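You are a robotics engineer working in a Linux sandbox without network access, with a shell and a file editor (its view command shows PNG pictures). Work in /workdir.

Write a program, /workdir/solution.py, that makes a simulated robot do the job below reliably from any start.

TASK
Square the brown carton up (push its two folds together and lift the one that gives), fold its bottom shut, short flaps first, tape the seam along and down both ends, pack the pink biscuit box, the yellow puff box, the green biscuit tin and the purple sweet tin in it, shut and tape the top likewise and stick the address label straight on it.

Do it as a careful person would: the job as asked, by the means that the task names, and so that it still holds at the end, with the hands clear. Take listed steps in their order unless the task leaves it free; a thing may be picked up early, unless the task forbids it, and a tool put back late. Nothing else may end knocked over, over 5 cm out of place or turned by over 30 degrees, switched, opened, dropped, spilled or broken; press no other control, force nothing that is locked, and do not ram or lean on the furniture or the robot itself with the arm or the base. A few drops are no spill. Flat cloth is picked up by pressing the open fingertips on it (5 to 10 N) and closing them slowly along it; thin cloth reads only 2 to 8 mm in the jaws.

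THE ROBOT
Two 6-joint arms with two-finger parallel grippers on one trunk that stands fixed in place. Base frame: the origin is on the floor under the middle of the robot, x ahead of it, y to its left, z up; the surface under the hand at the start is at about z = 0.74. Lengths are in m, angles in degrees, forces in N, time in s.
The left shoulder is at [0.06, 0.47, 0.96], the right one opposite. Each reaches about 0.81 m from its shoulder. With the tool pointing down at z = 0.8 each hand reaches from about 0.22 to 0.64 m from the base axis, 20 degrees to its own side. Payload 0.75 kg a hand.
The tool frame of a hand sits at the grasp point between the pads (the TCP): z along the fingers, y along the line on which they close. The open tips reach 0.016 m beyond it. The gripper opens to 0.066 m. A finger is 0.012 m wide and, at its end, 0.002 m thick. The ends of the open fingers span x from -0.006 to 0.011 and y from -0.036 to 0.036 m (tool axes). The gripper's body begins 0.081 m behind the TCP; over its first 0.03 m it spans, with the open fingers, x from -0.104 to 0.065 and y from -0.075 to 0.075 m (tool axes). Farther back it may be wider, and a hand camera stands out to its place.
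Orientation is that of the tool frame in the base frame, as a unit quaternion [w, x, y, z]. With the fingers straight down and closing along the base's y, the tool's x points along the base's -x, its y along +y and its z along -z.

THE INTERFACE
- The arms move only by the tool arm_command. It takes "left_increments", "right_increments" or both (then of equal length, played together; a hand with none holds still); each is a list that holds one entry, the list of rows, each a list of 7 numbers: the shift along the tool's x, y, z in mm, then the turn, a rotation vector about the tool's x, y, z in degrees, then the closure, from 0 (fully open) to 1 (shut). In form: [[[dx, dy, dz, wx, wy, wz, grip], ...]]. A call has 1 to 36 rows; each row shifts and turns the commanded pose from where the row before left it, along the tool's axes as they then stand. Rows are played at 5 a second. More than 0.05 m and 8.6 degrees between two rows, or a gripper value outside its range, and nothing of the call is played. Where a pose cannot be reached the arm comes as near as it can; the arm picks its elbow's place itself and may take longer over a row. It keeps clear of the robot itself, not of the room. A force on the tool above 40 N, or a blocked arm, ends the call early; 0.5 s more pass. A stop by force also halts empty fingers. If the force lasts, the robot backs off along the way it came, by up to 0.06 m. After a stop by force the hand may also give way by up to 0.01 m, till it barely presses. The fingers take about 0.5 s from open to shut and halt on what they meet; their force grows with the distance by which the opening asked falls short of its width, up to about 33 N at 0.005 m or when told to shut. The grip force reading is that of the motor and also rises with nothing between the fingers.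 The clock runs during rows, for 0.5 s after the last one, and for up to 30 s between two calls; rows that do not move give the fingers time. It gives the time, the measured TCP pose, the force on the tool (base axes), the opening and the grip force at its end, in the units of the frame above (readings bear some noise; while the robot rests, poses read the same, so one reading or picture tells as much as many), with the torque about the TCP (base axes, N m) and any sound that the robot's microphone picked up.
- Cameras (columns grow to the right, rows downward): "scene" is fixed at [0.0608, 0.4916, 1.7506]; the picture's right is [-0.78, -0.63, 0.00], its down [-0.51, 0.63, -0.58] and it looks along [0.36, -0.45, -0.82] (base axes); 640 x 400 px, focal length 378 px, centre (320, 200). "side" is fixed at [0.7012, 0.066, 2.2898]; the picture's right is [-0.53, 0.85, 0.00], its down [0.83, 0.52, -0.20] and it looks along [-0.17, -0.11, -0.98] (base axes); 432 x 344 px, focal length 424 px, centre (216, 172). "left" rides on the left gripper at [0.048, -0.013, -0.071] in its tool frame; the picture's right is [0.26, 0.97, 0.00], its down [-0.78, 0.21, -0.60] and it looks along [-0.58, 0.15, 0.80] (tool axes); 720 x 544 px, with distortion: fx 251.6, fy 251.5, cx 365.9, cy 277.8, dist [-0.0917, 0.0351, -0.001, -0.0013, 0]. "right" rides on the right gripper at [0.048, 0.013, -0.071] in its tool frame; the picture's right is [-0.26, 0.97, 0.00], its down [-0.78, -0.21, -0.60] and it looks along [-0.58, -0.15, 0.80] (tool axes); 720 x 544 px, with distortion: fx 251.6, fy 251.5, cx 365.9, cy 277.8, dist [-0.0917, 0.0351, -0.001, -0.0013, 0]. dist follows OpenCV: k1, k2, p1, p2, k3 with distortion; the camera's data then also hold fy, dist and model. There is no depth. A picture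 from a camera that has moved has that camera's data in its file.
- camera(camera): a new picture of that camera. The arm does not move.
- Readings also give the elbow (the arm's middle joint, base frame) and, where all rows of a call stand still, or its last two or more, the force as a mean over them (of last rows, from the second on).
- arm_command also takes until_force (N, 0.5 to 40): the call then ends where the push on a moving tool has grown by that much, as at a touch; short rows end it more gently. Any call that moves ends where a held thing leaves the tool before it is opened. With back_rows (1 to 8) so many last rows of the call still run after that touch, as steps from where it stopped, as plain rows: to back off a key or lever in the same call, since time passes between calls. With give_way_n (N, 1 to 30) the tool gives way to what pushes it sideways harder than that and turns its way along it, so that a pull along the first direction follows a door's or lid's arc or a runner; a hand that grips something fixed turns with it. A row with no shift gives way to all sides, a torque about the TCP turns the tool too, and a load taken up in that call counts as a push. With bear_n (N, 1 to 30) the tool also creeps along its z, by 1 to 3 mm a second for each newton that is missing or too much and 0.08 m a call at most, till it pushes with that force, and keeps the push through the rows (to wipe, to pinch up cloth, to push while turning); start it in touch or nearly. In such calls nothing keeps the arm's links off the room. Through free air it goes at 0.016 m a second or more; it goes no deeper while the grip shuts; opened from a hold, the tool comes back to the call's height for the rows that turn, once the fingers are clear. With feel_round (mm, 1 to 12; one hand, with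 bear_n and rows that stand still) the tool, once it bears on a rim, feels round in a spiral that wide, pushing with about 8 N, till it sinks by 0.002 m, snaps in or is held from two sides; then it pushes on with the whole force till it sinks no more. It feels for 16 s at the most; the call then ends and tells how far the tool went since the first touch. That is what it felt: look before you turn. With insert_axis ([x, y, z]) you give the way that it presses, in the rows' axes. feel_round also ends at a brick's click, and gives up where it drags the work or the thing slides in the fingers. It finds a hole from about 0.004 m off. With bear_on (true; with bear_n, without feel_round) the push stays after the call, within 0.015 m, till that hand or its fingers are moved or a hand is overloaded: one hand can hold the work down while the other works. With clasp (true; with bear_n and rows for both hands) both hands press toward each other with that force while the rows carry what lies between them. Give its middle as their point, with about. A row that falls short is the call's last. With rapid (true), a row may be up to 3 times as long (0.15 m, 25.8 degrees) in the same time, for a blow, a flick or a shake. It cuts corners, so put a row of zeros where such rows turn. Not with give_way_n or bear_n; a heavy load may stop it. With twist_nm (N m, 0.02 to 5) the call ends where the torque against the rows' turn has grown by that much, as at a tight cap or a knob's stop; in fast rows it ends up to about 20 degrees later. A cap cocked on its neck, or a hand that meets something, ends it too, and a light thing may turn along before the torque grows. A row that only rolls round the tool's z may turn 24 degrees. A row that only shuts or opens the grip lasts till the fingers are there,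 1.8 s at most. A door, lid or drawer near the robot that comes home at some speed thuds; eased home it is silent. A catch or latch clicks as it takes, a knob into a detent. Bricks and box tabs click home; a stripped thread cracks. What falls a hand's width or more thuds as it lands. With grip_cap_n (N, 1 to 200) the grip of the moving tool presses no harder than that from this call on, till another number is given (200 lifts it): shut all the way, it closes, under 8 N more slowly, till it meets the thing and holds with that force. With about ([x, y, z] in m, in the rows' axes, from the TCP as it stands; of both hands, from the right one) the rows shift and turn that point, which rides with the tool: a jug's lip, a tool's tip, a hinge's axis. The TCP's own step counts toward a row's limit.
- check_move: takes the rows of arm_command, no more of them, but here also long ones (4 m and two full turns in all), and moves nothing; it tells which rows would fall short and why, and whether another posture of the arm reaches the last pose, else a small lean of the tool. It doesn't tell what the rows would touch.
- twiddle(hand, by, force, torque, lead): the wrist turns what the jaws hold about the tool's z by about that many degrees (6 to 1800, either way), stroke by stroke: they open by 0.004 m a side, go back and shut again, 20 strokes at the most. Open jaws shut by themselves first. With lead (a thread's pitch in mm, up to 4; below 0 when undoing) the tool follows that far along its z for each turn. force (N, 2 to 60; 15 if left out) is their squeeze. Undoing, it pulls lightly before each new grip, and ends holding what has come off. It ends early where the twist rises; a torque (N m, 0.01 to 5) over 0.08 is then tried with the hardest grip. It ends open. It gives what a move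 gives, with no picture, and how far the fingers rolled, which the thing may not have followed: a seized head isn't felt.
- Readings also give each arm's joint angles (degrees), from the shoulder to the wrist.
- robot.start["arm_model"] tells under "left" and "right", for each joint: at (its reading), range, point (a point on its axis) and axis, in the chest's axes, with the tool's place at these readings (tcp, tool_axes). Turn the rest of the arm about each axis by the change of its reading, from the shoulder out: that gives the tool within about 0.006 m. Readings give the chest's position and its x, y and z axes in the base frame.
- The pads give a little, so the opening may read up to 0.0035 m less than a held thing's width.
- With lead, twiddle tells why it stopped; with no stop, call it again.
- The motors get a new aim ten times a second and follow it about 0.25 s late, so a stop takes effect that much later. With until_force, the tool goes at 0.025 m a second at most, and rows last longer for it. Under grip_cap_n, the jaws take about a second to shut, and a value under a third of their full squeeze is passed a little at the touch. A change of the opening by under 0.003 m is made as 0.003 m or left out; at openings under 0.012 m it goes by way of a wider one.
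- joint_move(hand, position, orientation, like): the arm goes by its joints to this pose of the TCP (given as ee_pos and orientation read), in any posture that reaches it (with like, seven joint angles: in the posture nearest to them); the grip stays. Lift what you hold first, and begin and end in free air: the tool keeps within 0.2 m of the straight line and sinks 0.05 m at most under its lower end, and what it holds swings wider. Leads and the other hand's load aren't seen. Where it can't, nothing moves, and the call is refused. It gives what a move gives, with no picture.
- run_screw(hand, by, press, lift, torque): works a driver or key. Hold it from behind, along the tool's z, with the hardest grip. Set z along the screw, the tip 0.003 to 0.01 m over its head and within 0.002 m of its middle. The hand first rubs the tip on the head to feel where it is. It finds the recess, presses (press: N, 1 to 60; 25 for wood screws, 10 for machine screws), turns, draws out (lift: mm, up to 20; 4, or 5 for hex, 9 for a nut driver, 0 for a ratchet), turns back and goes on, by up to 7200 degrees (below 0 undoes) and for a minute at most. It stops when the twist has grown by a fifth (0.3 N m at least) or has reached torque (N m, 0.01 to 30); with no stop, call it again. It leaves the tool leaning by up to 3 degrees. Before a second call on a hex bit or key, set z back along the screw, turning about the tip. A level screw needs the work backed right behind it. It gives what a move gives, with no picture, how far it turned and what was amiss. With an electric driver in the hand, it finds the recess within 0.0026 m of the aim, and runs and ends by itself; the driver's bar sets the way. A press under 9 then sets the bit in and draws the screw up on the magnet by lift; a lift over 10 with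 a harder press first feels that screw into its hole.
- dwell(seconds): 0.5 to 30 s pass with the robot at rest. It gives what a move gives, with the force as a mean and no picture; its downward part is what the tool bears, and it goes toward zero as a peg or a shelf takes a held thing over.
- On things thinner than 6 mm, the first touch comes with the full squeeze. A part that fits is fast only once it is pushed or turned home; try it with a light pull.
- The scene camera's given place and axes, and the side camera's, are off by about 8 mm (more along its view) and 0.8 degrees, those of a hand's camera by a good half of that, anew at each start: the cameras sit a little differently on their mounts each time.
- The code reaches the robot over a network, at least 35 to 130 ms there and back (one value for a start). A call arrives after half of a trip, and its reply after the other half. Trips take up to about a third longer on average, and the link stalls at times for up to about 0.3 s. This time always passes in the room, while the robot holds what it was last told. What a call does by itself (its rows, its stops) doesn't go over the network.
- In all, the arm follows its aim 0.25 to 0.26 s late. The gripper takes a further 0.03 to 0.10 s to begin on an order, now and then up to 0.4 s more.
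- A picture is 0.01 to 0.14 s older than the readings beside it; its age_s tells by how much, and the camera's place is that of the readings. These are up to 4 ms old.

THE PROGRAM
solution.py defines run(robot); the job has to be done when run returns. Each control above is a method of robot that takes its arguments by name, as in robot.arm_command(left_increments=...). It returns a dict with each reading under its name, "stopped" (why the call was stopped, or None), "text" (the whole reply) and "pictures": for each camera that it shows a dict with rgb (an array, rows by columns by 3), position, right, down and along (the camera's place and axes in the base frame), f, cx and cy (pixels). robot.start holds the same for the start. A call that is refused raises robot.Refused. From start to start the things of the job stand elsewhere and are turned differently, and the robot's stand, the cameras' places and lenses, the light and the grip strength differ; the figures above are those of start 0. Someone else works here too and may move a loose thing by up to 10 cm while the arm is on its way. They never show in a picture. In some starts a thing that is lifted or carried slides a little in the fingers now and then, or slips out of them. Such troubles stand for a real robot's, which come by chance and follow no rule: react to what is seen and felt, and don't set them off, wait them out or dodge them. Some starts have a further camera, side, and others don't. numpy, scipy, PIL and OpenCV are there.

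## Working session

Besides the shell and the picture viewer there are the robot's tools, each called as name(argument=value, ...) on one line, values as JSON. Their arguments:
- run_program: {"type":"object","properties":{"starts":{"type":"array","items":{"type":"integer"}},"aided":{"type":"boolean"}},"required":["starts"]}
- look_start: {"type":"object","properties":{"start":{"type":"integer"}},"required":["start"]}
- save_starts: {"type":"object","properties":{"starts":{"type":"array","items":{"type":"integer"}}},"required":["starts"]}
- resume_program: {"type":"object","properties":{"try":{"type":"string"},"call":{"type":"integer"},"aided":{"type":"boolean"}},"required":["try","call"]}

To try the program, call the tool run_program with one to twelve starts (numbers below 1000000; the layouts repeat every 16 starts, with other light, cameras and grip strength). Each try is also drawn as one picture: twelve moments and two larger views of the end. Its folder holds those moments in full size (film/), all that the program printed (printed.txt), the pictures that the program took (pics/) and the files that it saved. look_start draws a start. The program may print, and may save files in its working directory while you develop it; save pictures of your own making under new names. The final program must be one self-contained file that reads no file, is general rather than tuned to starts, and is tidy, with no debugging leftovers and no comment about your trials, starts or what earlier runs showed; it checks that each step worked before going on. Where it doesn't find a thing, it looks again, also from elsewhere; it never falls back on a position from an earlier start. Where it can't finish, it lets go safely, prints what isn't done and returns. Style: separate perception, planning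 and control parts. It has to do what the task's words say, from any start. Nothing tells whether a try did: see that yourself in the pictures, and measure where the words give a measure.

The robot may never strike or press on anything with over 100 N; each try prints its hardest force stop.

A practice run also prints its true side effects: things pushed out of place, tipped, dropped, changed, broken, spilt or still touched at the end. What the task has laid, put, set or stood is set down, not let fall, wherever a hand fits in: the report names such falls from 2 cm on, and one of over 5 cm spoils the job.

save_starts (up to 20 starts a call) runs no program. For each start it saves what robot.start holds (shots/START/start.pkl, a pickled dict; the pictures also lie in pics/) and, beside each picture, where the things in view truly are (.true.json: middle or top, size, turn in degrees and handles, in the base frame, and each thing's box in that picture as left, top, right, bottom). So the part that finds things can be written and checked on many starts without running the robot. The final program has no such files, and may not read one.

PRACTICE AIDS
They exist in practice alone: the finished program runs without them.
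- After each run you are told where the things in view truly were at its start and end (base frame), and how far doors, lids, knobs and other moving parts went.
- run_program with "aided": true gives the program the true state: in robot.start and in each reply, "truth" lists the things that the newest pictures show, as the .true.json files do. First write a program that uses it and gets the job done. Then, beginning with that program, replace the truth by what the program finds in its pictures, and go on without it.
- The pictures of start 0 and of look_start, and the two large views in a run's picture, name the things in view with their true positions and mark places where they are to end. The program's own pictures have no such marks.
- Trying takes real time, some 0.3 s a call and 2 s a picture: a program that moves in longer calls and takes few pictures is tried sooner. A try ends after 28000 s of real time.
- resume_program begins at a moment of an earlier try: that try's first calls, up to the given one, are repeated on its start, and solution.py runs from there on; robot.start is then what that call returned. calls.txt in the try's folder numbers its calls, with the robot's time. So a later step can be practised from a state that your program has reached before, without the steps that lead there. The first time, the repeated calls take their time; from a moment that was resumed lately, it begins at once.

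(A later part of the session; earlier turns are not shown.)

```bash
cd /workdir/dev; cat b_vision.py
```

```text
# ======================================================================
# Perception
# ======================================================================

BOXES, TINS = ("pink biscuit box", "yellow puff box"), ("green biscuit tin", "purple sweet tin")
GUN, LABEL = "tape gun", "address label"
CARD, FLAP, HALF_LENGTH, HALF_WIDTH, HALF_HEIGHT, SHORT_DROP = 0.0035, 0.075, 0.11, 0.075, 0.048, 0.004
BOX_SIZE, TIN_SIZE, BOARD = (0.09, 0.052, 0.036), (0.056, 0.056, 0.037), 0.008
LABEL_SIZE, FEEDER_TOP = (0.114, 0.076, 0.0004), TABLE + 0.075
GUN_MIDDLE = TABLE + 0.029
TABLE_TINT = np.array([-0.22, -0.2])      # log(red / green) and log(blue / green) in white light
FLAT = 88.0                               # shear of the flat carton
WORK_AREA = np.array([(0.1, -0.7), (0.85, 0.7)])
CALIBRATION_SPREAD = (0.7, 1, 1, 2.5, 2.5, 2.5, 3, 3, 5, 0.4, 0.4, 0.4)     # joints (degrees), mount (mm, degrees)
CORNERS = np.array([(x, y, z) for x in (-1, 1) for y in (-1, 1) for z in (-1, 1)], float)
RING = np.array([(cosd(a), sind(a), z) for z in (-1, 1) for a in range(0, 360, 15)])


def ramp(value, width):
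    return np.clip(value / width, -1, 1)


class View:
    """A hand camera's picture, freed of distortion, with the joint readings that place it."""

    def __init__(self, picture, arm, in_the_way=()):
        self.arm, self.read, self.in_the_way = arm, arm.read.copy(), in_the_way
        self.focal = np.array([picture["f"], picture["fy"]])
        self.centre = np.array([picture["cx"], picture["cy"]])
        lens = np.c_[np.r_[np.diag(self.focal), [[0, 0]]], np.r_[self.centre, 1]]
        rgb = cv2.undistort(np.ascontiguousarray(picture["rgb"]), lens, np.asarray(picture["dist"], float))
        rgb = cv2.GaussianBlur(rgb.astype(np.float32), (0, 0), 0.8) + 6
        self.light = rgb.mean(axis=2)
        self.raw_tint = np.log(rgb[..., ::2] / rgb[..., 1:2])

    @property
    def pose(self):
        return forward(self.arm.hand, self.read + self.arm.offsets) @ self.arm.mount

    @property
    def tint(self):
        return np.moveaxis(self.raw_tint - self.arm.cast.astype(np.float32), 2, 0)

    @property
    def hidden(self):
        ahead = [solid[at(inv(self.pose), solid)[:, 2] > 0.04] for solid in self.in_the_way]
        hulls = [cv2.convexHull(np.float32(self.project(solid)))[:, 0] for solid in ahead if len(solid)]
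        return (paint(hulls, self.light.shape) > 0) | self.arm.blind

    @property
    def lit(self):
        return np.clip((self.light - 24) / 22, 0, 1) * ~self.hidden

    def project(self, points, camera=None):
        camera = self.pose if camera is None else camera
        local = (points - camera[:3, 3]) @ camera[:3, :3]
        return self.centre + self.focal * local[..., :2] / np.maximum(local[..., 2:], 0.02)

    def at_height(self, pixel, z):
        ray = self.pose[:3, :3] @ np.r_[(pixel - self.centre) / self.focal, 1]
        return self.pose[:3, 3] + ray * (z - self.pose[2, 3]) / min(ray[2], -0.05)


def sample(image, pixels):
    return map_coordinates(image, [pixels[..., 1], pixels[..., 0]], order=1)


def learn_camera(arm, views):
    """A camera's colour cast from the table's green, and the part of its picture that the fingers hide."""
    tints = np.vstack([view.raw_tint[::6, ::6][view.light[::6, ::6] > 80] for view in views])
    table = TABLE_TINT
    for width in (0.2, 0.15, 0.1, 0.07, 0.07):
        table = np.median(tints[np.linalg.norm(tints - table, axis=1) < width], axis=0)
    arm.cast = table - TABLE_TINT
    dark = np.percentile([view.light for view in views], 65, axis=0) < 50
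    arm.blind = cv2.dilate(cv2.morphologyEx(dark.astype(np.uint8), cv2.MORPH_OPEN, np.ones((5, 5))), np.ones((9, 9))) > 0


# Colour evidence: +1 on the thing, -1 on its surroundings, 0 where the picture doesn't tell.

def brown(view):
    red, blue = view.tint
    return ramp(np.minimum(red + 0.01, -0.1 - blue), 0.12) * view.lit


def pink(view):
    red, blue = view.tint
    return ramp(np.minimum(red - 0.02, np.minimum(blue + 0.12, 0.6 * red + 0.05 - blue)), 0.08) * view.lit


def yellow(view):
    red, blue = view.tint
    return ramp(np.minimum(np.minimum(red + 0.1, -0.06 - blue), 3 * (0.02 - 0.3 * blue - red)), 0.1) * view.lit


def blue_or_orange(view):
    red, blue = view.tint
    return ramp(np.maximum(np.minimum(blue - 0.1, -0.2 - red), np.minimum(red + 0.03, -0.08 - blue)), 0.12) * view.lit


def white(view):
    red, blue = view.tint
    bright = view.light / np.percentile(view.light, 99.5) - 0.68
    return ramp(np.minimum(bright, np.minimum(red + 0.14, blue + 0.22)), 0.08) * ~view.hidden


def block(T, size, centre=(0, 0, 0)):
    return at(T, CORNERS * size / 2 + centre)


def drum(T, size, centre=(0, 0, 0)):
    return at(T, RING * size / 2 + centre)


# Shapes, as convex solids. The goods and the label have their frame in the middle of their top.

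def box_shape(T):
    return [block(T, BOX_SIZE, (0, 0, -BOX_SIZE[2] / 2))]


def tin_shape(T):
    return [drum(T, TIN_SIZE, (0, 0, -TIN_SIZE[2] / 2))]


def label_shape(T):
    return [block(T, LABEL_SIZE)]


def gun_shape(T):
    return [block(T, (0.15, 0.022, 0.023), (-0.079, -0.0175, 0)), drum(T, (0.11, 0.11, 0.047), (0.0367, 0.009, 0.002))]


class Carton:
    """The carton's place, its shear, and the angles of its upper flaps: near, far, left and right."""

    def __init__(self, stance, x, y, yaw, shear, flaps=(0, 0, 0, 0)):
        self.stance, self.x, self.y, self.yaw, self.shear = stance, x, y, yaw, shear
        self.flaps = np.array(flaps, float)

    @staticmethod
    def lying_on(base, shear):
        x, y, _ = at(base, -HALF_WIDTH * sind(shear) * Y)
        return Carton("lying", x, y, heading(base[:3, 0]), shear)

    @staticmethod
    def standing(stance, place, flaps):
        return Carton(stance, *place[:2, 3], heading(place[:3, 0]), 0.0, flaps)

    def with_flaps(self, *flaps):
        return self.like(np.r_[self.numbers[:4], flaps])

    @property
    def numbers(self):
        return np.r_[self.x, self.y, self.yaw, self.shear, self.flaps]

    def like(self, numbers):
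        return Carton(self.stance, *numbers[:4], numbers[4:8])

    @property
    def middle(self):
        """Frame in the middle of the walls: y along the long ones, z toward the upper opening."""
        if self.stance == "lying":
            return pose((self.x, self.y, TABLE + CARD + HALF_WIDTH * cosd(self.shear)), rot_z(self.yaw) @ rot_y(-90))
        legs = FLAP + 0.001 if self.stance == "bottom up" else 0.0025
        return flat_pose(self.x, self.y, self.yaw, TABLE + legs + HALF_HEIGHT)

    @property
    def base(self):
        """Frame on the table, in the middle of the wall that the carton lies on."""
        return flat_pose(self.x, self.y, self.yaw) @ pose(HALF_WIDTH * sind(self.shear) * Y)

    @property
    def rim(self):
        """Frame in the middle of the upper opening, level with the hinges of the long flaps."""
        return self.middle @ pose(HALF_HEIGHT * Z)

    def solids(self):
        across = np.array([cosd(self.shear), -sind(self.shear), 0])
        outward = np.array([-X, X, np.cross(Z, across), np.cross(across, Z)])
        along = np.array([Y, Y, across, across])
        centres = np.array([-HALF_WIDTH * across, HALF_WIDTH * across, HALF_LENGTH * Y, -HALF_LENGTH * Y])
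        centres = centres + outward * CARD / 2
        length = np.repeat([HALF_LENGTH, HALF_WIDTH], 2)[:, None]
        height = np.repeat([HALF_HEIGHT, HALF_HEIGHT - SHORT_DROP], 2)[:, None]
        panels = [(centres, along * length, outward * CARD / 2, height * Z)]
        for end, angles in ((1, self.flaps[:, None]), (-1, np.full((4, 1), 90.0 * (self.stance == "upright")))):
            way, face = end * cosd(angles) * Z - sind(angles) * outward, end * sind(angles) * Z + cosd(angles) * outward
            panels.append((centres + end * height * Z + way * FLAP / 2, along * (length - 0.003), face * CARD / 2,
                           way * FLAP / 2))
        centre, *halves = (np.vstack(part) for part in zip(*panels))
        return list(at(self.middle, centre[:, None] + CORNERS @ np.stack(halves, axis=1)))


def paint(hulls, shape, scale=1.0):
    mask = np.zeros(shape, np.uint8)
    for hull in hulls:
        cv2.fillConvexPoly(mask, np.int32(np.clip(hull * scale, -2000, 2000) * 16), 1, shift=4)
    return mask


def hulls_of(view, solids, camera=None):
    """The picture's pixels of all corners, and for each solid the numbers of the corners on its outline."""
    pixels = view.project(np.vstack(solids), camera)
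    starts = np.cumsum([0] + [len(solid) for solid in solids])
    return pixels, [a + cv2.convexHull(np.float32(pixels[a:b]), returnPoints=False)[:, 0]
                    for a, b in zip(starts, starts[1:])]


class Outline:
    """Points along a model's outline in a view, each matched with the nearest edge of the evidence."""

    def __init__(self, view, evidence, solids, camera, reach):
        pixels, hulls = hulls_of(view, solids, camera)
        first, second = np.concatenate(hulls), np.concatenate([np.roll(hull, -1) for hull in hulls])
        side = pixels[second] - pixels[first]
        length = np.linalg.norm(side, axis=1)
        counts = np.where(length > 3, np.minimum(np.ceil(length / 6), 80), 0).astype(int)
        edge = np.repeat(np.arange(len(first)), counts)
        share = np.concatenate([(np.arange(n) + 0.5) / max(n, 1) for n in counts])[:, None]
        point = pixels[first[edge]] + share * side[edge]
        normal = side[edge, ::-1] * (1, -1) / length[edge, None]
        inside = np.all((point > 8) & (point < np.array(evidence.shape[::-1]) - 8), axis=1)
        free = inside & (sample(paint([pixels[h] for h in hulls], evidence.shape), point + 2 * normal) == 0)
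        edge, share, point, normal = edge[free], share[free], point[free], normal[free]

        steps = np.arange(-reach - 4, reach + 5)
        profile = sample(evidence, point[:, None] + steps[:, None] * normal[:, None])
        count = 2 * reach + 2
        window = [profile[:, k:k + count] for k in range(8)]
        crossing = (window[3] > 0) & (window[4] <= 0) & (sum(window[:3]) > 1.0) & (sum(window[5:]) < -1.0)
        offset = steps[3:3 + count] + window[3] / np.maximum(window[3] - window[4], 1e-6)
        nearest = np.where(crossing, np.abs(offset), np.inf).argmin(axis=1)[:, None]
        found, offset = (np.take_along_axis(a, nearest, 1)[:, 0] for a in (crossing, offset))
        self.agree = int(np.sum(found & (np.abs(offset) < 2.5)))
        self.clash = int(np.sum(~(found & (np.abs(offset) < 2.5))
                                & ((profile[:, reach] < -0.6) | (profile[:, reach + 8] > 0.6))))
        self.first, self.second = first[edge[found]], second[edge[found]]
        self.share, self.normal = share[found], normal[found]
        self.target = point[found] + offset[found, None] * self.normal

    def misses(self, pixels):
        point = pixels[self.first] * (1 - self.share) + pixels[self.second] * self.share
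        return np.sum((point - self.target) * self.normal, axis=1)


def fit_outline(views, evidence, shape, start, spread, cameras=None, reaches=(24, 14, 8, 4, 3), prior=None):
    """The numbers that lay a shape's outline on the edges seen, and how many points agree and clash."""
    start, spread = np.asarray(start, float), np.asarray(spread, float)
    prior = start if prior is None else prior
    free = np.flatnonzero(spread)
    fixed_cameras = [view.pose for view in views]
    cameras = cameras or (lambda numbers: fixed_cameras)

    def numbers_of(steps):
        return prior + np.bincount(free, steps * spread[free], len(start))

    def outlines_of(numbers, reach):
        return [Outline(view, image, shape(numbers), camera, reach)
                for view, image, camera in zip(views, evidence, cameras(numbers))]

    def misses(steps):
        numbers = numbers_of(steps)
        corners = np.vstack(shape(numbers))
        return np.concatenate([outline.misses(view.project(corners, camera))
                               for outline, view, camera in zip(outlines, views, cameras(numbers))])

    steps = (start - prior)[free] / spread[free]
    for reach in reaches:
        outlines, noise = outlines_of(numbers_of(steps), reach), max(1.0, reach / 5)
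        for _ in range(3):
            miss = misses(steps)
            slope = np.array([misses(steps + 0.01 * e) - miss for e in np.eye(len(free))]) / 0.01
            weighted = slope / (noise ** 2 + miss ** 2) / 8
            steps = steps - np.linalg.solve(weighted @ slope.T + np.eye(len(free)), weighted @ miss + steps)
    outlines = outlines_of(numbers_of(steps), 4)
    return numbers_of(steps), sum(o.agree for o in outlines), sum(o.clash for o in outlines)


def best_overlap(views, evidence, shape, candidates, steps):
    """The best of some candidates by how much of the evidence they cover, improved by a pattern search."""
    small = [cv2.resize(image, None, fx=0.25, fy=0.25, interpolation=cv2.INTER_AREA) for image in evidence]
    cameras = [view.pose for view in views]

    def overlap(numbers):
        solids, total = shape(numbers), 0.0
        for view, image, camera in zip(views, small, cameras):
            pixels, hulls = hulls_of(view, solids, camera)
            total += float(np.vdot(image, paint([pixels[h] - 1.5 for h in hulls], image.shape, 0.25)))
        return total

    score, best = max(((overlap(c), np.asarray(c, float)) for c in candidates), key=lambda pair: pair[0])
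    for scale in (1.0, 0.5, 0.25):
        for _ in range(12):
            before = score
            for step in (sign * scale * row for row in np.diag(steps) if row.any() for sign in (1, -1)):
                trial = overlap(best + step)
                if trial > score:
                    score, best = trial, best + step
            if score == before:
                break
    return best


def blobs(view, evidence, z, count=3):
    """Where the largest patches of evidence lie on the table, if they are at a height z."""
    mask = cv2.morphologyEx(np.uint8(evidence > 0.3), cv2.MORPH_OPEN, np.ones((3, 3)))
    _, _, stats, centres = cv2.connectedComponentsWithStats(cv2.morphologyEx(mask, cv2.MORPH_CLOSE, np.ones((7, 7))))
    places = [view.at_height(centres[k], z)[:2] for k in 1 + np.argsort(-stats[1:, 4]) if stats[k, 4] > 60]
    return [p for p in places if np.all((p > WORK_AREA[0]) & (p < WORK_AREA[1]))][:count]


def fits_well(agree, clash, least=40):
    return agree >= least and clash <= 0.35 * agree


def calibrate(views):
    """Find both arms' joint offsets and camera mounts from views of the flat carton, and return that carton."""
    arms = list(dict.fromkeys(view.arm for view in views))
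    for arm in arms:
        learn_camera(arm, [view for view in views if view.arm is arm])
    evidence = [brown(view) for view in views]
    flat = Carton("lying", 0, 0, 0, FLAT)

    def shape(numbers):
        return flat.like(numbers).solids()

    def cameras(numbers):
        errors = dict(zip(arms, numbers[8:].reshape(-1, 12)))
        mounts = {arm: camera_mount(arm.hand) @ small_pose(errors[arm][6:]) for arm in arms}
        return [forward(v.arm.hand, v.read + errors[v.arm][:6]) @ mounts[v.arm] for v in views]

    places = [p for view, image in zip(views, evidence) for p in blobs(view, image, TABLE, 1)]
    if not places:
        return None
    candidates = [(*np.median(places, axis=0), yaw, *flat.numbers[3:]) for yaw in range(-90, 90, 15)]
    rough = best_overlap(views, evidence, shape, candidates, (0.02, 0.02, 6, 0, 0, 0, 0, 0))
    numbers, agree, clash = fit_outline(
        views, evidence, shape, np.r_[rough, np.zeros(12 * len(arms))],
        np.r_[0.04, 0.04, 8, np.zeros(5), np.tile(CALIBRATION_SPREAD, len(arms))], cameras, (50, 36, 24, 14, 8, 6, 4, 3))
    if not fits_well(agree, 2 * clash, 30 * len(views)):
        return None
    for arm, errors in zip(arms, numbers[8:].reshape(-1, 12)):
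        arm.offsets, arm.mount = errors[:6], camera_mount(arm.hand) @ small_pose(errors[6:])
    return flat.like(numbers)


def find_carton(views, guesses, spread):
    """The carton as whichever guess fits the views best once it is adjusted within a spread, or None."""
    evidence, found = [brown(view) for view in views], []
    for guess in guesses:
        def shape(numbers):
            return guess.like(numbers).solids()

        shifts = [np.r_[x, y, np.zeros(6)] for x in (0, -0.06, 0.06) for y in (0, -0.06, 0.06)]
        steps = np.r_[0.016, 0.016, 6, spread[0] / 2, np.zeros(4)]
        rough = best_overlap(views, evidence, shape, guess.numbers + np.array(shifts), steps)
        for start in (guess.numbers, rough):
            numbers, agree, clash = fit_outline(views, evidence, shape, start, np.r_[0.03, 0.03, 10, spread])
            found.append((agree - clash, agree, clash, guess.like(numbers)))
    _, agree, clash, carton = max(found, key=lambda entry: entry[0])
    return carton if fits_well(agree, clash, 50 * len(views)) else None


def find_shape(view, colour, shape_at, height, period):
    """The frame of a thing that lies flat with that frame at a known height, or None."""
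    def shape(numbers):
        return shape_at(flat_pose(*numbers, height))

    evidence, found = [colour(view)], []
    for place in blobs(view, evidence[0], height, 4):
        candidates = [(*place, yaw) for yaw in range(-period // 2, period // 2, 15)]
        rough = best_overlap([view], evidence, shape, candidates, (0.012, 0.012, 8))
        numbers, agree, clash = fit_outline([view], evidence, shape, rough, (0.01, 0.01, 8), reaches=(12, 8, 4, 3))
        if fits_well(agree, clash, 25):
            found.append((agree - 2 * clash, *numbers))
    if not found:
        return None
    _, x, y, yaw = max(found)
    return flat_pose(x, y, wrap(yaw, period), height)


def from_above(view, image, frame, half, step):
    """An image of a view as it lies on the plane of a frame; x grows with the rows and y with the columns."""
    axes = [np.arange(-h, h + step / 2, step) for h in half]
    grid = np.stack([*np.meshgrid(*axes, indexing="ij"), np.zeros([len(axis) for axis in axes])], axis=-1)
    pixels = np.float32(view.project(at(frame, grid)))
    return cv2.remap(np.float32(image), pixels[..., 0], pixels[..., 1], cv2.INTER_LINEAR)


def find_tin(view, purple, height):
    """The frame of the purple or the green tin, found by the golden rim of its lid, or None."""
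    red, blue = view.tint
    middle = pose(view.at_height(view.centre * (1, 0.6), height))
    gold, lid = (from_above(view, image * view.lit, middle, (0.25, 0.25), 0.001) for image in (red - blue, blue))
    ridge = np.clip(cv2.morphologyEx(gold, cv2.MORPH_TOPHAT, np.ones((7, 7))) / 0.25, 0, 1)
    radius = np.hypot(*np.mgrid[-36:37, -36:37])
    rim, around, inside = (np.float32(m / m.sum()) for m in (abs(radius - 26.5) < 1.2, abs(radius - 33) < 2, radius < 20))
    score = cv2.filter2D(ridge, -1, rim - around) * ((cv2.filter2D(lid, -1, inside) > 0) == purple)
    best = np.unravel_index(score.argmax(), score.shape)
    return shifted(middle, np.r_[np.array(best) / 1000 - 0.25, 0]) if score[best] > 0.42 else None


def find_thing(view, name, floor=TABLE + BOARD):
    if name in BOXES:
        return find_shape(view, pink if "pink" in name else yellow, box_shape, floor + BOX_SIZE[2], 180)
    if name in TINS:
        return find_tin(view, "purple" in name, floor + TIN_SIZE[2])
    if name == GUN:
        return find_shape(view, blue_or_orange, gun_shape, GUN_MIDDLE, 360)
    return find_shape(view, white, label_shape, FEEDER_TOP, 180)


def tape_cover(view, face, half):
    """For each 2 mm along a strip on a face: 1 if tape lies on it, 0 if it is bare, and nan if it can't be told."""
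    red, blue = view.tint
    gold, lit, light = (from_above(view, image, face, (0.06, half), 0.002) for image in (red - blue, view.lit, view.light))
    card = np.r_[0:10, 51:61]
    strip = slice(27, 34)
    clear = (lit[strip].min(axis=0) > 0.5) & (light[strip].max(axis=0) < 235) & (lit[card].mean(axis=0) > 0.3)
    richer = gold[strip].min(axis=0) - np.sum(gold[card] * lit[card], axis=0) / (lit[card].sum(axis=0) + 1e-6)
    return np.where(clear, richer > 0.12, np.nan)
```

```bash
cd /workdir/dev; cat b_zplan.py; cat dry2.py dv.py
```

```text
# ======================================================================
# Planning: free routes
# ======================================================================

PARK = np.array([20, 0, 100, 0, 80, 20.0])
WRIST_UP, WRIST_FLIPPED = np.array([(0, 0, 90, 0, 999, 0), (0, 0, 90, 0, -999, 0)])
LOW_THINGS = FEEDER_TOP
CLEARANCE = 0.025
HAND_OUTLINE = np.array([(x, side * y, z) for side in (1, -1) for x, y, z in (
    (0.003, 0.012, 0.017), (0.003, 0.036, 0.017), (0.003, 0.05, -0.035),                                # fingers
    (0.033, 0.075, -0.081), (-0.033, 0.075, -0.081), (0.033, 0.075, -0.103), (-0.033, 0.075, -0.103),   # rail
    (0.065, 0.02, -0.07), (-0.06, 0.02, -0.085), (-0.115, 0.02, -0.089), (-0.115, 0.02, -0.15),         # camera, stalk
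    (0.035, 0.035, -0.2), (-0.035, 0.035, -0.2))])                                                      # wrist


class Obstacle:
    """The box, or the upright drum, round some points that are given in a frame."""

    def __init__(self, frame, points, is_drum=False):
        self.into, self.is_drum = inv(frame), is_drum
        low, high = np.min(points, axis=0), np.max(points, axis=0)
        self.centre, self.half = (low + high) / 2, (high - low) / 2

    def distance(self, points):
        local = np.abs(at(self.into, points) - self.centre)
        if self.is_drum:
            local[..., 0], local[..., 1] = np.hypot(local[..., 0], local[..., 1]), 0
        beyond = local - self.half
        return np.min(np.linalg.norm(np.maximum(beyond, 0), axis=-1) + np.minimum(beyond.max(axis=-1), 0), axis=-1)


def posture_for(hand, poses, present, offsets):
    """Joint angles for the first pose from which the others can be passed with room to spare."""
    def merit(start):
        q, room = start, room_in_joints(start, offsets)
        for A, B in zip(poses, poses[1:]):
            for t in np.linspace(0.125, 1, 8):
                if room > 0:
                    q, before = inverse(hand, blend(A, B, t), q), q
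                    room = min(room, room_in_joints(q, offsets), 75 - np.abs(q - before).max() if q is not None else -90)
        return min(room, 10) - np.abs(start - present).sum() / 200, room

    options = [inverse(hand, poses[0], wrist) for wrist in (WRIST_UP, WRIST_FLIPPED)]
    if options[0] is not None:
        best = max(options, key=merit)
        if merit(best)[1] > 0:
            return best
    raise Trouble(f"the {hand} hand cannot work from {np.round(poses[0][:3, 3], 3)}")


def outline_along(hand, outline, route, count=8):
    joints = np.vstack([route[:1]] + [np.linspace(a, b, count + 1)[1:] for a, b in zip(route, route[1:])])
    return np.array([at(forward(hand, q), outline) for q in joints])


def find_route(hand, outline, start, end, obstacles):
    """Joint waypoints to an end that keep clear of the low things, the trunk and the obstacles."""
    def intrusion(route):
        points = outline_along(hand, outline, route, 24 // (len(route) - 1))
        wrist = points[:, np.flatnonzero(HAND_OUTLINE[:, 2] == -HAND_LENGTH)].mean(axis=1)
        gaps = np.array([points[..., 2].min(axis=1) - LOW_THINGS, np.maximum(wrist[:, 0] - 0.17, wrist[:, 2] - 0.93),
                         points[..., 0].min(axis=1) - 0.08] + [obstacle.distance(points) for obstacle in obstacles])
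        way = np.r_[0, np.cumsum(np.linalg.norm(np.diff(points[:, 0], axis=0), axis=1))]
        wanted = np.minimum(CLEARANCE, np.minimum(gaps[:, :1] + 0.1 * way, gaps[:, -1:] + 0.1 * (way[-1] - way)) - 0.004)
        return np.sum(np.maximum(wanted - gaps, 0))

    def cost(vias):
        route = np.vstack([start, vias, end])
        inside = intrusion(route) + sum(max(0, 5 - room_in_joints(q)) for q in vias)
        return inside + 1e-4 * np.abs(np.diff(route, axis=0)).max(axis=1).sum(), inside

    if intrusion(np.array([start, end])) == 0:
        return [end]
    chance = np.random.default_rng(0)
    vias = np.linspace(start, end, 4)[1:3]
    least = cost(vias)
    for attempt in range(900):
        spread = np.array([10, 14, 14, 20, 20, 25]) * chance.choice([0.3, 1, 2])
        trial = vias + chance.normal(size=(chance.choice([1, 2]), 6)) * spread * (chance.random((2, 6)) < 0.5)
        if cost(trial) < least:
            vias, least = trial, cost(trial)
        if least[1] == 0 and attempt > 120:
            break
    if least[1] > 0.02:
        raise Trouble(f"the {hand} hand finds no free way")
    return [*vias, end]


def pass_freely(routes):
    """Whether the hands stay apart however they move along their routes."""
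    left, right = (outline_along(hand, HAND_OUTLINE, np.array(routes[hand])).reshape(-1, 3) for hand in SIDE)
    return np.linalg.norm(left[:, None] - right, axis=2).min() > 0.06


# ======================================================================
# Planning: hand poses for the work
# ======================================================================

END_WALL = HALF_LENGTH + CARD
ROLLER_RADIUS = 0.011
ROLLER = pose((0.140, -0.051, 0.001), np.c_[(-cosd(55), -sind(55), 0), (0, 0, 1), (cosd(145), sind(145), 0)])
GUN_GRASP = pose((-0.040, -0.018, 0.001), tool(0, 0, 180))
GUN_NOSE = np.array((0.14, -0.051, -0.029))
GUN_LOAD = (0.42, at(inv(GUN_GRASP), (0.02, 0, 0)))
GUN_OUTLINE = np.vstack([block(inv(GUN_GRASP), (0.03, 0.03, 0.056), ROLLER[:3, 3]),
                         *(solid[::3] for solid in gun_shape(inv(GUN_GRASP)))])


def touch(point, R, contact=(0, 0, 0.017)):
    """The tool pose that has a point of the hand at a point."""
    return pose(np.asarray(point, float) - R @ contact, R)


def aim_tool(z, x):
    y = unit(np.cross(z, x))
    return np.c_[np.cross(y, unit(z)), y, unit(z)]


def raised(T, height):
    return shifted(T, height * Z)


def within_reach(hand, T, reach=0.578):
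    """The pose leant about the fingertips toward the shoulder as far as the arm needs."""
    tip = at(T, (0, 0, TIP))
    axis = unit(np.cross(-T[:3, 2], shoulder(hand) - tip))
    for lean in np.arange(0, 60, 0.5):
        leant = about(tip, rot_vec(axis * lean)) @ T
        if np.linalg.norm(at(leant, (0, 0, -HAND_LENGTH)) - shoulder(hand)) < reach:
            break
    return leant


def viewpoint(hand, target, azimuth, tilt, distance):
    """A pose from which the hand's camera sees a target past the fingers, leant further where the reach asks it."""
    R, eye = tool(azimuth, tilt), camera_mount(hand)[:3, 3]
    T = pose(np.asarray(target) - R @ (eye + distance * unit((-0.17, 0, 1))), R)
    axis = unit(np.cross(-T[:3, 2], shoulder(hand) - target))
    for lean in range(0, 60, 2):
        leant = about(target, rot_vec(axis * lean)) @ T
        if np.linalg.norm(at(leant, (0, 0, -HAND_LENGTH)) - shoulder(hand)) < 0.57:
            break
    return leant


# In the frame Carton.base, while the carton lies on a long wall:

def on_flat_carton(hand):
    return touch((-0.03, 0.14 * SIDE[hand] - HALF_WIDTH, 0.009), tool(0, 0), FINGERTIP)


def at_low_fold(tilt=20, up=0.0):
    """The left fingertips on the table, as a stop for the fold that stays down."""
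    return touch((0, END_WALL, 0.011 * sind(tilt) + up), tool(-90, tilt), (-0.003, 0, 0.017))


def round_rising_fold(angle, up=0.004, opening=0.04, tilt=25):
    """The right hand with one finger beside and one over the fold of a wall that has risen by an angle."""
    fold = np.array([0, -HALF_LENGTH - 2 * HALF_WIDTH * cosd(angle), CARD + 2 * HALF_WIDTH * sind(angle)])
    between = np.array([0, cosd(tilt), sind(tilt)])
    face = np.array([0, -sind(angle), -cosd(angle)]) if angle > 90 - tilt else -between
    height = fold[2] + CARD + up - opening / 2 * between[2]
    middle = np.linalg.solve(np.array([X, Z, face]), (0, height, CARD + (fold + opening / 2 * between) @ face))
    return touch(middle, tool(90, tilt, 90), FINGERTIP)


# In the frame Carton.rim:

def pinching_short_flap(hand, shear):
    s = SIDE[hand]
    R = rot_y(-90).T @ tool(0, 58)
    return pose((0, s * HALF_LENGTH, 0), rot_z(-shear)) @ pose((0.005, s * 0.002, 0.0315), R)


def on_flap(angle, radius, off=CARD):
    """How far inward and how far up from its hinge a point on a flap's outer face lies."""
    return radius * sind(angle) - off * cosd(angle), radius * cosd(angle) + off * sind(angle)


def over_short_wall(hand, inward, up):
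    """Fingers open along the seam, the inner one at a place counted from the short flap's hinge."""
    s, R = SIDE[hand], tool(0, 15)
    inner = (0.0025, -s * (FULL_OPENING / 2 + 0.001), 0.017)
    return touch((0.022, s * (HALF_LENGTH - inward), up - SHORT_DROP), R, inner)


def on_long_flap(hand, angle, radius=0.052, off=CARD):
    """Shut fingertips on the outer face of a long flap; the left hand has the far one."""
    s = SIDE[hand]
    inward, up = on_flap(angle, radius, off)
    return touch((s * (HALF_WIDTH - inward), 0.002 * s, up), rot_y(12 * s) @ tool(-90 * s, 32, 90 - 90 * s))


def inside_long_flap(hand, angle, radius=0.055):
    """Shut fingertips on the inner face of a long flap that leans outward by an angle; the right hand has the far one."""
    s = SIDE[hand]
    inward, up = on_flap(-angle, radius, -0.003)
    return touch((-s * (HALF_WIDTH - inward), 0.002 * s, up), rot_y(-10 * (hand == "right")) @ tool(-90 * s, 35, 0))


def astride_seam(up):
    return touch((0, 0.045, up), tool(-90, 42), (0.008, 0, 0.017))


def beside_seam(up):
    return touch((0.058, 0.055, up), aim_tool((-0.55, -0.35, -0.76), -X))


def with_roller(along, up, pitch):
    """The hand's pose for a place of the gun's roller over the seam."""
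    return pose((0, along, up), rot_z(90) @ rot_y(pitch)) @ inv(ROLLER) @ GUN_GRASP


def on_end_wall(hand, height, rise, roll, swing=0.0, off=0.0):
    """Shut fingertips on an end wall, the hand rising from them at an angle and rolled about the wall's normal."""
    s = SIDE[hand]
    R = rot_z(swing) @ rot_x(s * rise) @ rot_y(roll) @ tool(-90 * s, 90)
    return touch((0, s * (END_WALL + off + 0.002), height), R, FINGERTIP)


def laying_label(along, up, across=-0.031):
    return touch((across, along, up), tool(90, 62, 90), FINGERTIP)


def on_label(along, up, across=-0.031):
    return touch((across, along, up), tool(-90, 35), (0.008, 0, 0.017))


# In the frames of the other things:

def pinching_label(along, up, tilt=55):
    return touch((along, 0, up), tool(0, tilt, 90), FINGERTIP)


def gripping_goods(name):
    return touch((0, 0, -0.016), tool(0, 12 * (name != TINS[1])), FINGERTIP)


def place_in_carton(name):
    """Where a thing's top is to end, in the frame Carton.rim: boxes side by side, and a tin on each."""
    side = 1 if name in (BOXES[0], TINS[0]) else -1
    floor = 0.005 - 2 * HALF_HEIGHT
    if name in BOXES:
        return pose((side * 0.032, 0, floor + BOX_SIZE[2] + 0.006), rot_y(-11 * side) @ rot_z(-90))
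    return pose((side * 0.032, 0, floor + BOX_SIZE[2] + TIN_SIZE[2] + 0.005), rot_x(-5))


def gun_raising(lying):
    """Hand poses that stand the gun up while its nose stays on the table."""
    nose = at(lying, GUN_NOSE)
    upright = pose(nose, rot_z(heading(lying[:3, 0]) / 2 + 145)) @ inv(ROLLER)
    poses = []
    for t in np.linspace(0.1, 1, 13):
        R = blend(lying, upright, t)[:3, :3]
        poses.append(touch(nose + Z * 0.013 * np.sqrt(max(0, 1 - R[2, 2] ** 2)), R, GUN_NOSE) @ GUN_GRASP)
    return poses


def gun_grasp(gun, offsets):
    """The grasp of the lying gun's handle, leant as little as the wrist allows, and a pose above it."""
    for lean in range(6, 14):
        grasp = gun @ pose(GUN_GRASP[:3, 3], rot_x(lean) @ GUN_GRASP[:3, :3])
        if room_in_joints(inverse("right", grasp, WRIST_FLIPPED), offsets) > 3:
            break
    return grasp, gun @ pose(GUN_GRASP[:3, 3], rot_x(lean + 6) @ GUN_GRASP[:3, :3]) @ pose(-0.13 * Z)


def roomiest(places, hand_poses, things):
    """The first place at which hands keep well clear of the things on the table, or else the clearest."""
    here = np.eye(4)
    handle, roll = gun_shape(here)
    obstacles = [Obstacle(things[GUN], handle), Obstacle(things[GUN], roll, True),
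                 Obstacle(things[LABEL], [(-0.057, -0.06, -0.075), (0.086, 0.06, 0)]),
                 *(Obstacle(things[name], box_shape(here)[0]) for name in BOXES),
                 *(Obstacle(things[name], tin_shape(here)[0], True) for name in TINS)]
    points = np.vstack([at(T, HAND_OUTLINE) for T in hand_poses])
    return max(places, key=lambda place: min(0.018, *(o.distance(at(place, points)) for o in obstacles)))
"""kinematic dry run of the whole job over layouts, with clearances"""
exec(open('/workdir/dev/dv.py').read())
import json,time,traceback
GUNY={0:-0.42,2:-0.368,4:-0.42,5:-0.352,7:-0.394,9:-0.37,11:-0.47}
def layout(s):
    T={}
    for c in ('scene','side','left','right'):
        try: j=json.load(open(f'/workdir/shots/{s}/pics/000_{c}.true.json'))
        except: continue
        for t in (j if isinstance(j,list) else j.get('things',j.get('truth'))): T[t['name']]=t
    W={n:flat_pose(*T[n]['centre'][:2],T[n]['yaw']*(n in BOXES),T[n]['foot_top_z'][1]) for n in BOXES+TINS}
    t=T[LABEL]; W[LABEL]=flat_pose(*t['centre'][:2],t['yaw']+90,0.815)
    W[GUN]=flat_pose(0.36 if s in(5,7,8,9,11) else 0.41 if s in(0,12,13) else 0.46,GUNY.get(s,-0.35 if s%2 else -0.47),9,0.769)
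    return W,flat_true(T)
def one(s,verbose):
    W,flat=layout(s); start=pickle.load(open(f'/workdir/shots/{s}/start.pkl','rb')); g=globals()
    class Fake:
        Refused=Exception
        def __init__(x): x.start=start
    job=Job(Fake()); b=job.body; rows=[0,0]; worst={}; cur=['']
    obs={n:Obstacle(W[n],np.vstack((box_shape if n in BOXES else tin_shape)(np.eye(4)))) for n in BOXES+TINS}
    class Drum:
        def distance(x,p):
            l=at(inv(W[GUN]),p)-(0.0367,0.009,0); be=np.stack([np.hypot(l[...,0],l[...,1])-0.055,np.abs(l[...,2])-0.029],-1); return np.min(np.linalg.norm(np.maximum(be,0),axis=-1)+np.minimum(be.max(-1),0),axis=-1)
    obs.update(roll=Drum(),handle=Obstacle(W[GUN],gun_shape(np.eye(4))[0]),nose=Obstacle(W[GUN],[(0.09,-0.065,-0.029),(0.152,-0.03,0.029)]),feeder=Obstacle(W[LABEL],[(-0.033,-0.06,-0.075),(0.085,0.06,0)]),label=Obstacle(W[LABEL],label_shape(np.eye(4))[0]),leaflet=Obstacle(W[LABEL],[(0.11,-0.3,-0.075),(0.3,0.21,0.19)]))
    def rec(k,v,lim):
        if v<lim: k=(cur[0],)+k; worst[k]=min(worst.get(k,1e9),v)
    def send(steps,options):
        fn=[f.name for f in traceback.extract_stack() if hasattr(Job,f.name) and f.name!='__init__']; cur[0]=fn[-1]
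        for h,part in steps.items():
            a=b.arms[h]; q=np.array([a.aim]+[p[0] for p in part]); rec((h[0],'jump'),-np.abs(np.diff(q,axis=0)).max(),-22); rec((h[0],'room'),min(room_in_joints(x) for x in q),5)
            O=a.outline; O[[1,2,14,15],1]-=np.sign(O[[1,2,14,15],1])*0.033*min(part[-1][3],0.67); P=np.array([at(forward(h,x),O) for x in q]); wr=np.array([arm_frames(h,x)[0][2] for x in q]); rec((h[0],'trunk'),1000*np.maximum(wr[:,0]-0.19,wr[:,2]-0.92).min(),0)
            rec((h[0],'table'),1000*(P[:,[i for i in range(P.shape[1]) if i%13>1 and i<26],2].min()-TABLE),8)
            for n,o in obs.items():
                if (n in('roll','handle','nose') and (len(b.arms['right'].held) or 'gun' in cur[0])) or (n in BOXES+TINS and n in gone) or (n=='label' and cur[0]=='stick_label'): continue
                rec((h[0],n[:6]),1000*o.distance(P).min(),8)
                if verbose and o.distance(P).min()<0.008: k=np.unravel_index(o.distance(P[:,:,None]).argmin(),P.shape[:2]); print(cur[0],n,rows[1],k[1],P[k],O[k[1]])
            a.aim,a.lean,a.command,a.grip=part[-1]; a.read=a.aim-a.offsets
            a.width=(1-a.grip)*0.066 if a.grip<1 else {'stand_up':0.0025,'take_gun':0.0218}.get(cur[0],0.053)
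        rows[0]+=len(part)+2.5; rows[1]+=1; return None,len(part)
    def place(h,T):
        a=b.arms[h]; a.aim=inverse(h,T,a.joints); a.command=a.command_for(a.aim,0); a.read=a.aim-a.offsets; a.synced=True
    b.send=send; b.place=place; b.views=lambda *h:[None]*len(h); b.feel_down=lambda *h:dict.fromkeys(h,0.008); gone=set()
    g.update(calibrate=lambda v:flat,find_carton=lambda v,gs,sp:gs[0],find_thing=lambda v,n,**k:W[n],tape_cover=lambda *a:np.ones(5),find_shape=lambda *a:job.carton.rim@flat_pose(0,0,90,0))
    out=[]
    for what,step in job.steps():
        if what.startswith('pack'): gone.add(what[9:])
        t0=time.time(); r0=rows[0]
        try: step()
        except Trouble as e: print(s,'FAIL',what,e,[(f.name,f.lineno) for f in traceback.extract_tb(e.__traceback__)][1:]); break
        out.append(f'{what[:14]} {(rows[0]-r0)*0.2:.0f}s/{time.time()-t0:.1f}')
    if verbose: print(*out,sep='; '); print('total',rows[0]*0.2,rows[1])
    return worst
ALL={}
for s in [int(a) for a in sys.argv[1:]] or range(16):
    for k,v in one(s,len(sys.argv)==2).items(): ALL.setdefault(k,{})[s]=round(v)
for k,v in ALL.items(): print(*k,dict(sorted(v.items(),key=lambda x:x[1])[:5]),len(v))
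import pickle,glob,sys
exec(open('/workdir/dev/a_geom.py').read())
for f in sorted(glob.glob('/workdir/dev/b_*.py')): exec(open(f).read())
exec(open('/workdir/dev/c_control.py').read())
for f in sorted(glob.glob('/workdir/dev/d_*.py')): exec(open(f).read())
np.set_printoptions(precision=3,suppress=True,linewidth=200)
def proj(p,T,X):
    c=(np.asarray(X)-T[:3,3])@T[:3,:3]; x=c[...,0]/c[...,2]; y=c[...,1]/c[...,2]
    if 'dist' in p:
        k1,k2,p1,p2,k3=p['dist']; r=x*x+y*y; f=1+k1*r+k2*r*r
        x,y=x*f+2*p1*x*y+p2*(r+2*x*x), y*f+p1*(r+2*y*y)+2*p2*x*y
    u=np.stack([p['f']*x+p['cx'],p.get('fy',p['f'])*y+p['cy']],-1); u[c[...,2]<0.005]=-1e4; return u
def ortho_view(p,T,o,ex,ey,ra,rb,res,grid=0.01,gamma=0.55):
    a=np.arange(ra[0],ra[1],res); b=np.arange(rb[1],rb[0],-res)
    P=np.asarray(o)+a[None,:,None]*np.asarray(ex)+b[:,None,None]*np.asarray(ey); u=proj(p,T,P).astype(np.float32)
    im=cv2.remap(p['rgb'],u[...,0],u[...,1],cv2.INTER_CUBIC); im=(255*(im/255.)**gamma).astype(np.uint8); ov=im.copy()
    for g in np.arange(np.ceil(ra[0]/grid)*grid,ra[1],grid):
        x=int(round((g-ra[0])/res)); cv2.line(ov,(x,0),(x,len(b)),(255,0,0),1); cv2.putText(im,f'{g*1000:.0f}',(x+1,10),0,0.33,(255,255,0),1)
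    for g in np.arange(np.ceil(rb[0]/grid)*grid,rb[1],grid):
        y=int(round((rb[1]-g)/res)); cv2.line(ov,(0,y),(len(a),y),(255,0,0),1); cv2.putText(im,f'{g*1000:.0f}',(1,y-1),0,0.33,(255,255,0),1)
    return cv2.addWeighted(im,0.7,ov,0.3,0)
def show(ims,cols=3,out='/workdir/v/a.png'):
    h=max(i.shape[0] for i in ims);w=max(i.shape[1] for i in ims);cols=min(cols,len(ims)); W=np.zeros((h*-(-len(ims)//cols),w*cols,3),np.uint8)
    for k,i in enumerate(ims): W[k//cols*h:k//cols*h+i.shape[0],k%cols*w:k%cols*w+i.shape[1]]=i
    cv2.imwrite(out,W[:,:,::-1])
def load(pat):
    f=sorted(glob.glob('/workdir/runs/'+pat))[-1]; p,arms,truth=pickle.load(open(f,'rb')); c=f[:-4].split('_')[-1]
    tcp={h:forward(h,a[0]+a[1]) for h,a in arms.items()}
    T=tcp[c]@arms[c][2] if c in arms else pose(p['position'],square_up(np.c_[p['right'],p['down'],p['along']]))
    return p,T,tcp,truth
def mkview(d,arm):
    arm.read=d['read']; v=View(d['picture'],arm); v.d=d; return v
def overlay(v,solids,ev=None,camera=None,scale=0.6):
    p=v.d['picture']; K=np.array([[p['f'],0,p['cx']],[0,p['fy'],p['cy']],[0,0,1]]); im=cv2.undistort(p['rgb'],K,np.array(p['dist']))
    im=(255*(im/255.)**0.75).astype(np.uint8)
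    if solids:
        px,hs=hulls_of(v,solids,camera); m=paint([px[h] for h in hs],im.shape[:2]); cs,_=cv2.findContours(m,cv2.RETR_LIST,cv2.CHAIN_APPROX_NONE); cv2.drawContours(im,cs,-1,(255,0,0),1)
        if ev is not None:
            for t in Outline(v,ev,solids,camera,4).target: cv2.circle(im,tuple(np.int32(t+0.5).tolist()),2,(0,0,255),-1)
    return cv2.resize(im[::-1,::-1],None,fx=scale,fy=scale,interpolation=cv2.INTER_AREA)
def flat_true(t):
    t=t['brown carton']; yaw=t['yaw']+90; c=np.array(t['centre'])-rot_z(yaw)@(0,0.075,0); return Carton('lying',c[0],c[1],yaw,88)
def data(s):
    D=pickle.load(open(f'/workdir/runs/076_start{s}/data.pkl','rb')); arms={h:Arm(h) for h in SIDE}; C=pickle.load(open('/workdir/dev/cals.pkl','rb'))[s]
    for h in arms: arms[h].__dict__.update(C[h])
    return D,arms
```

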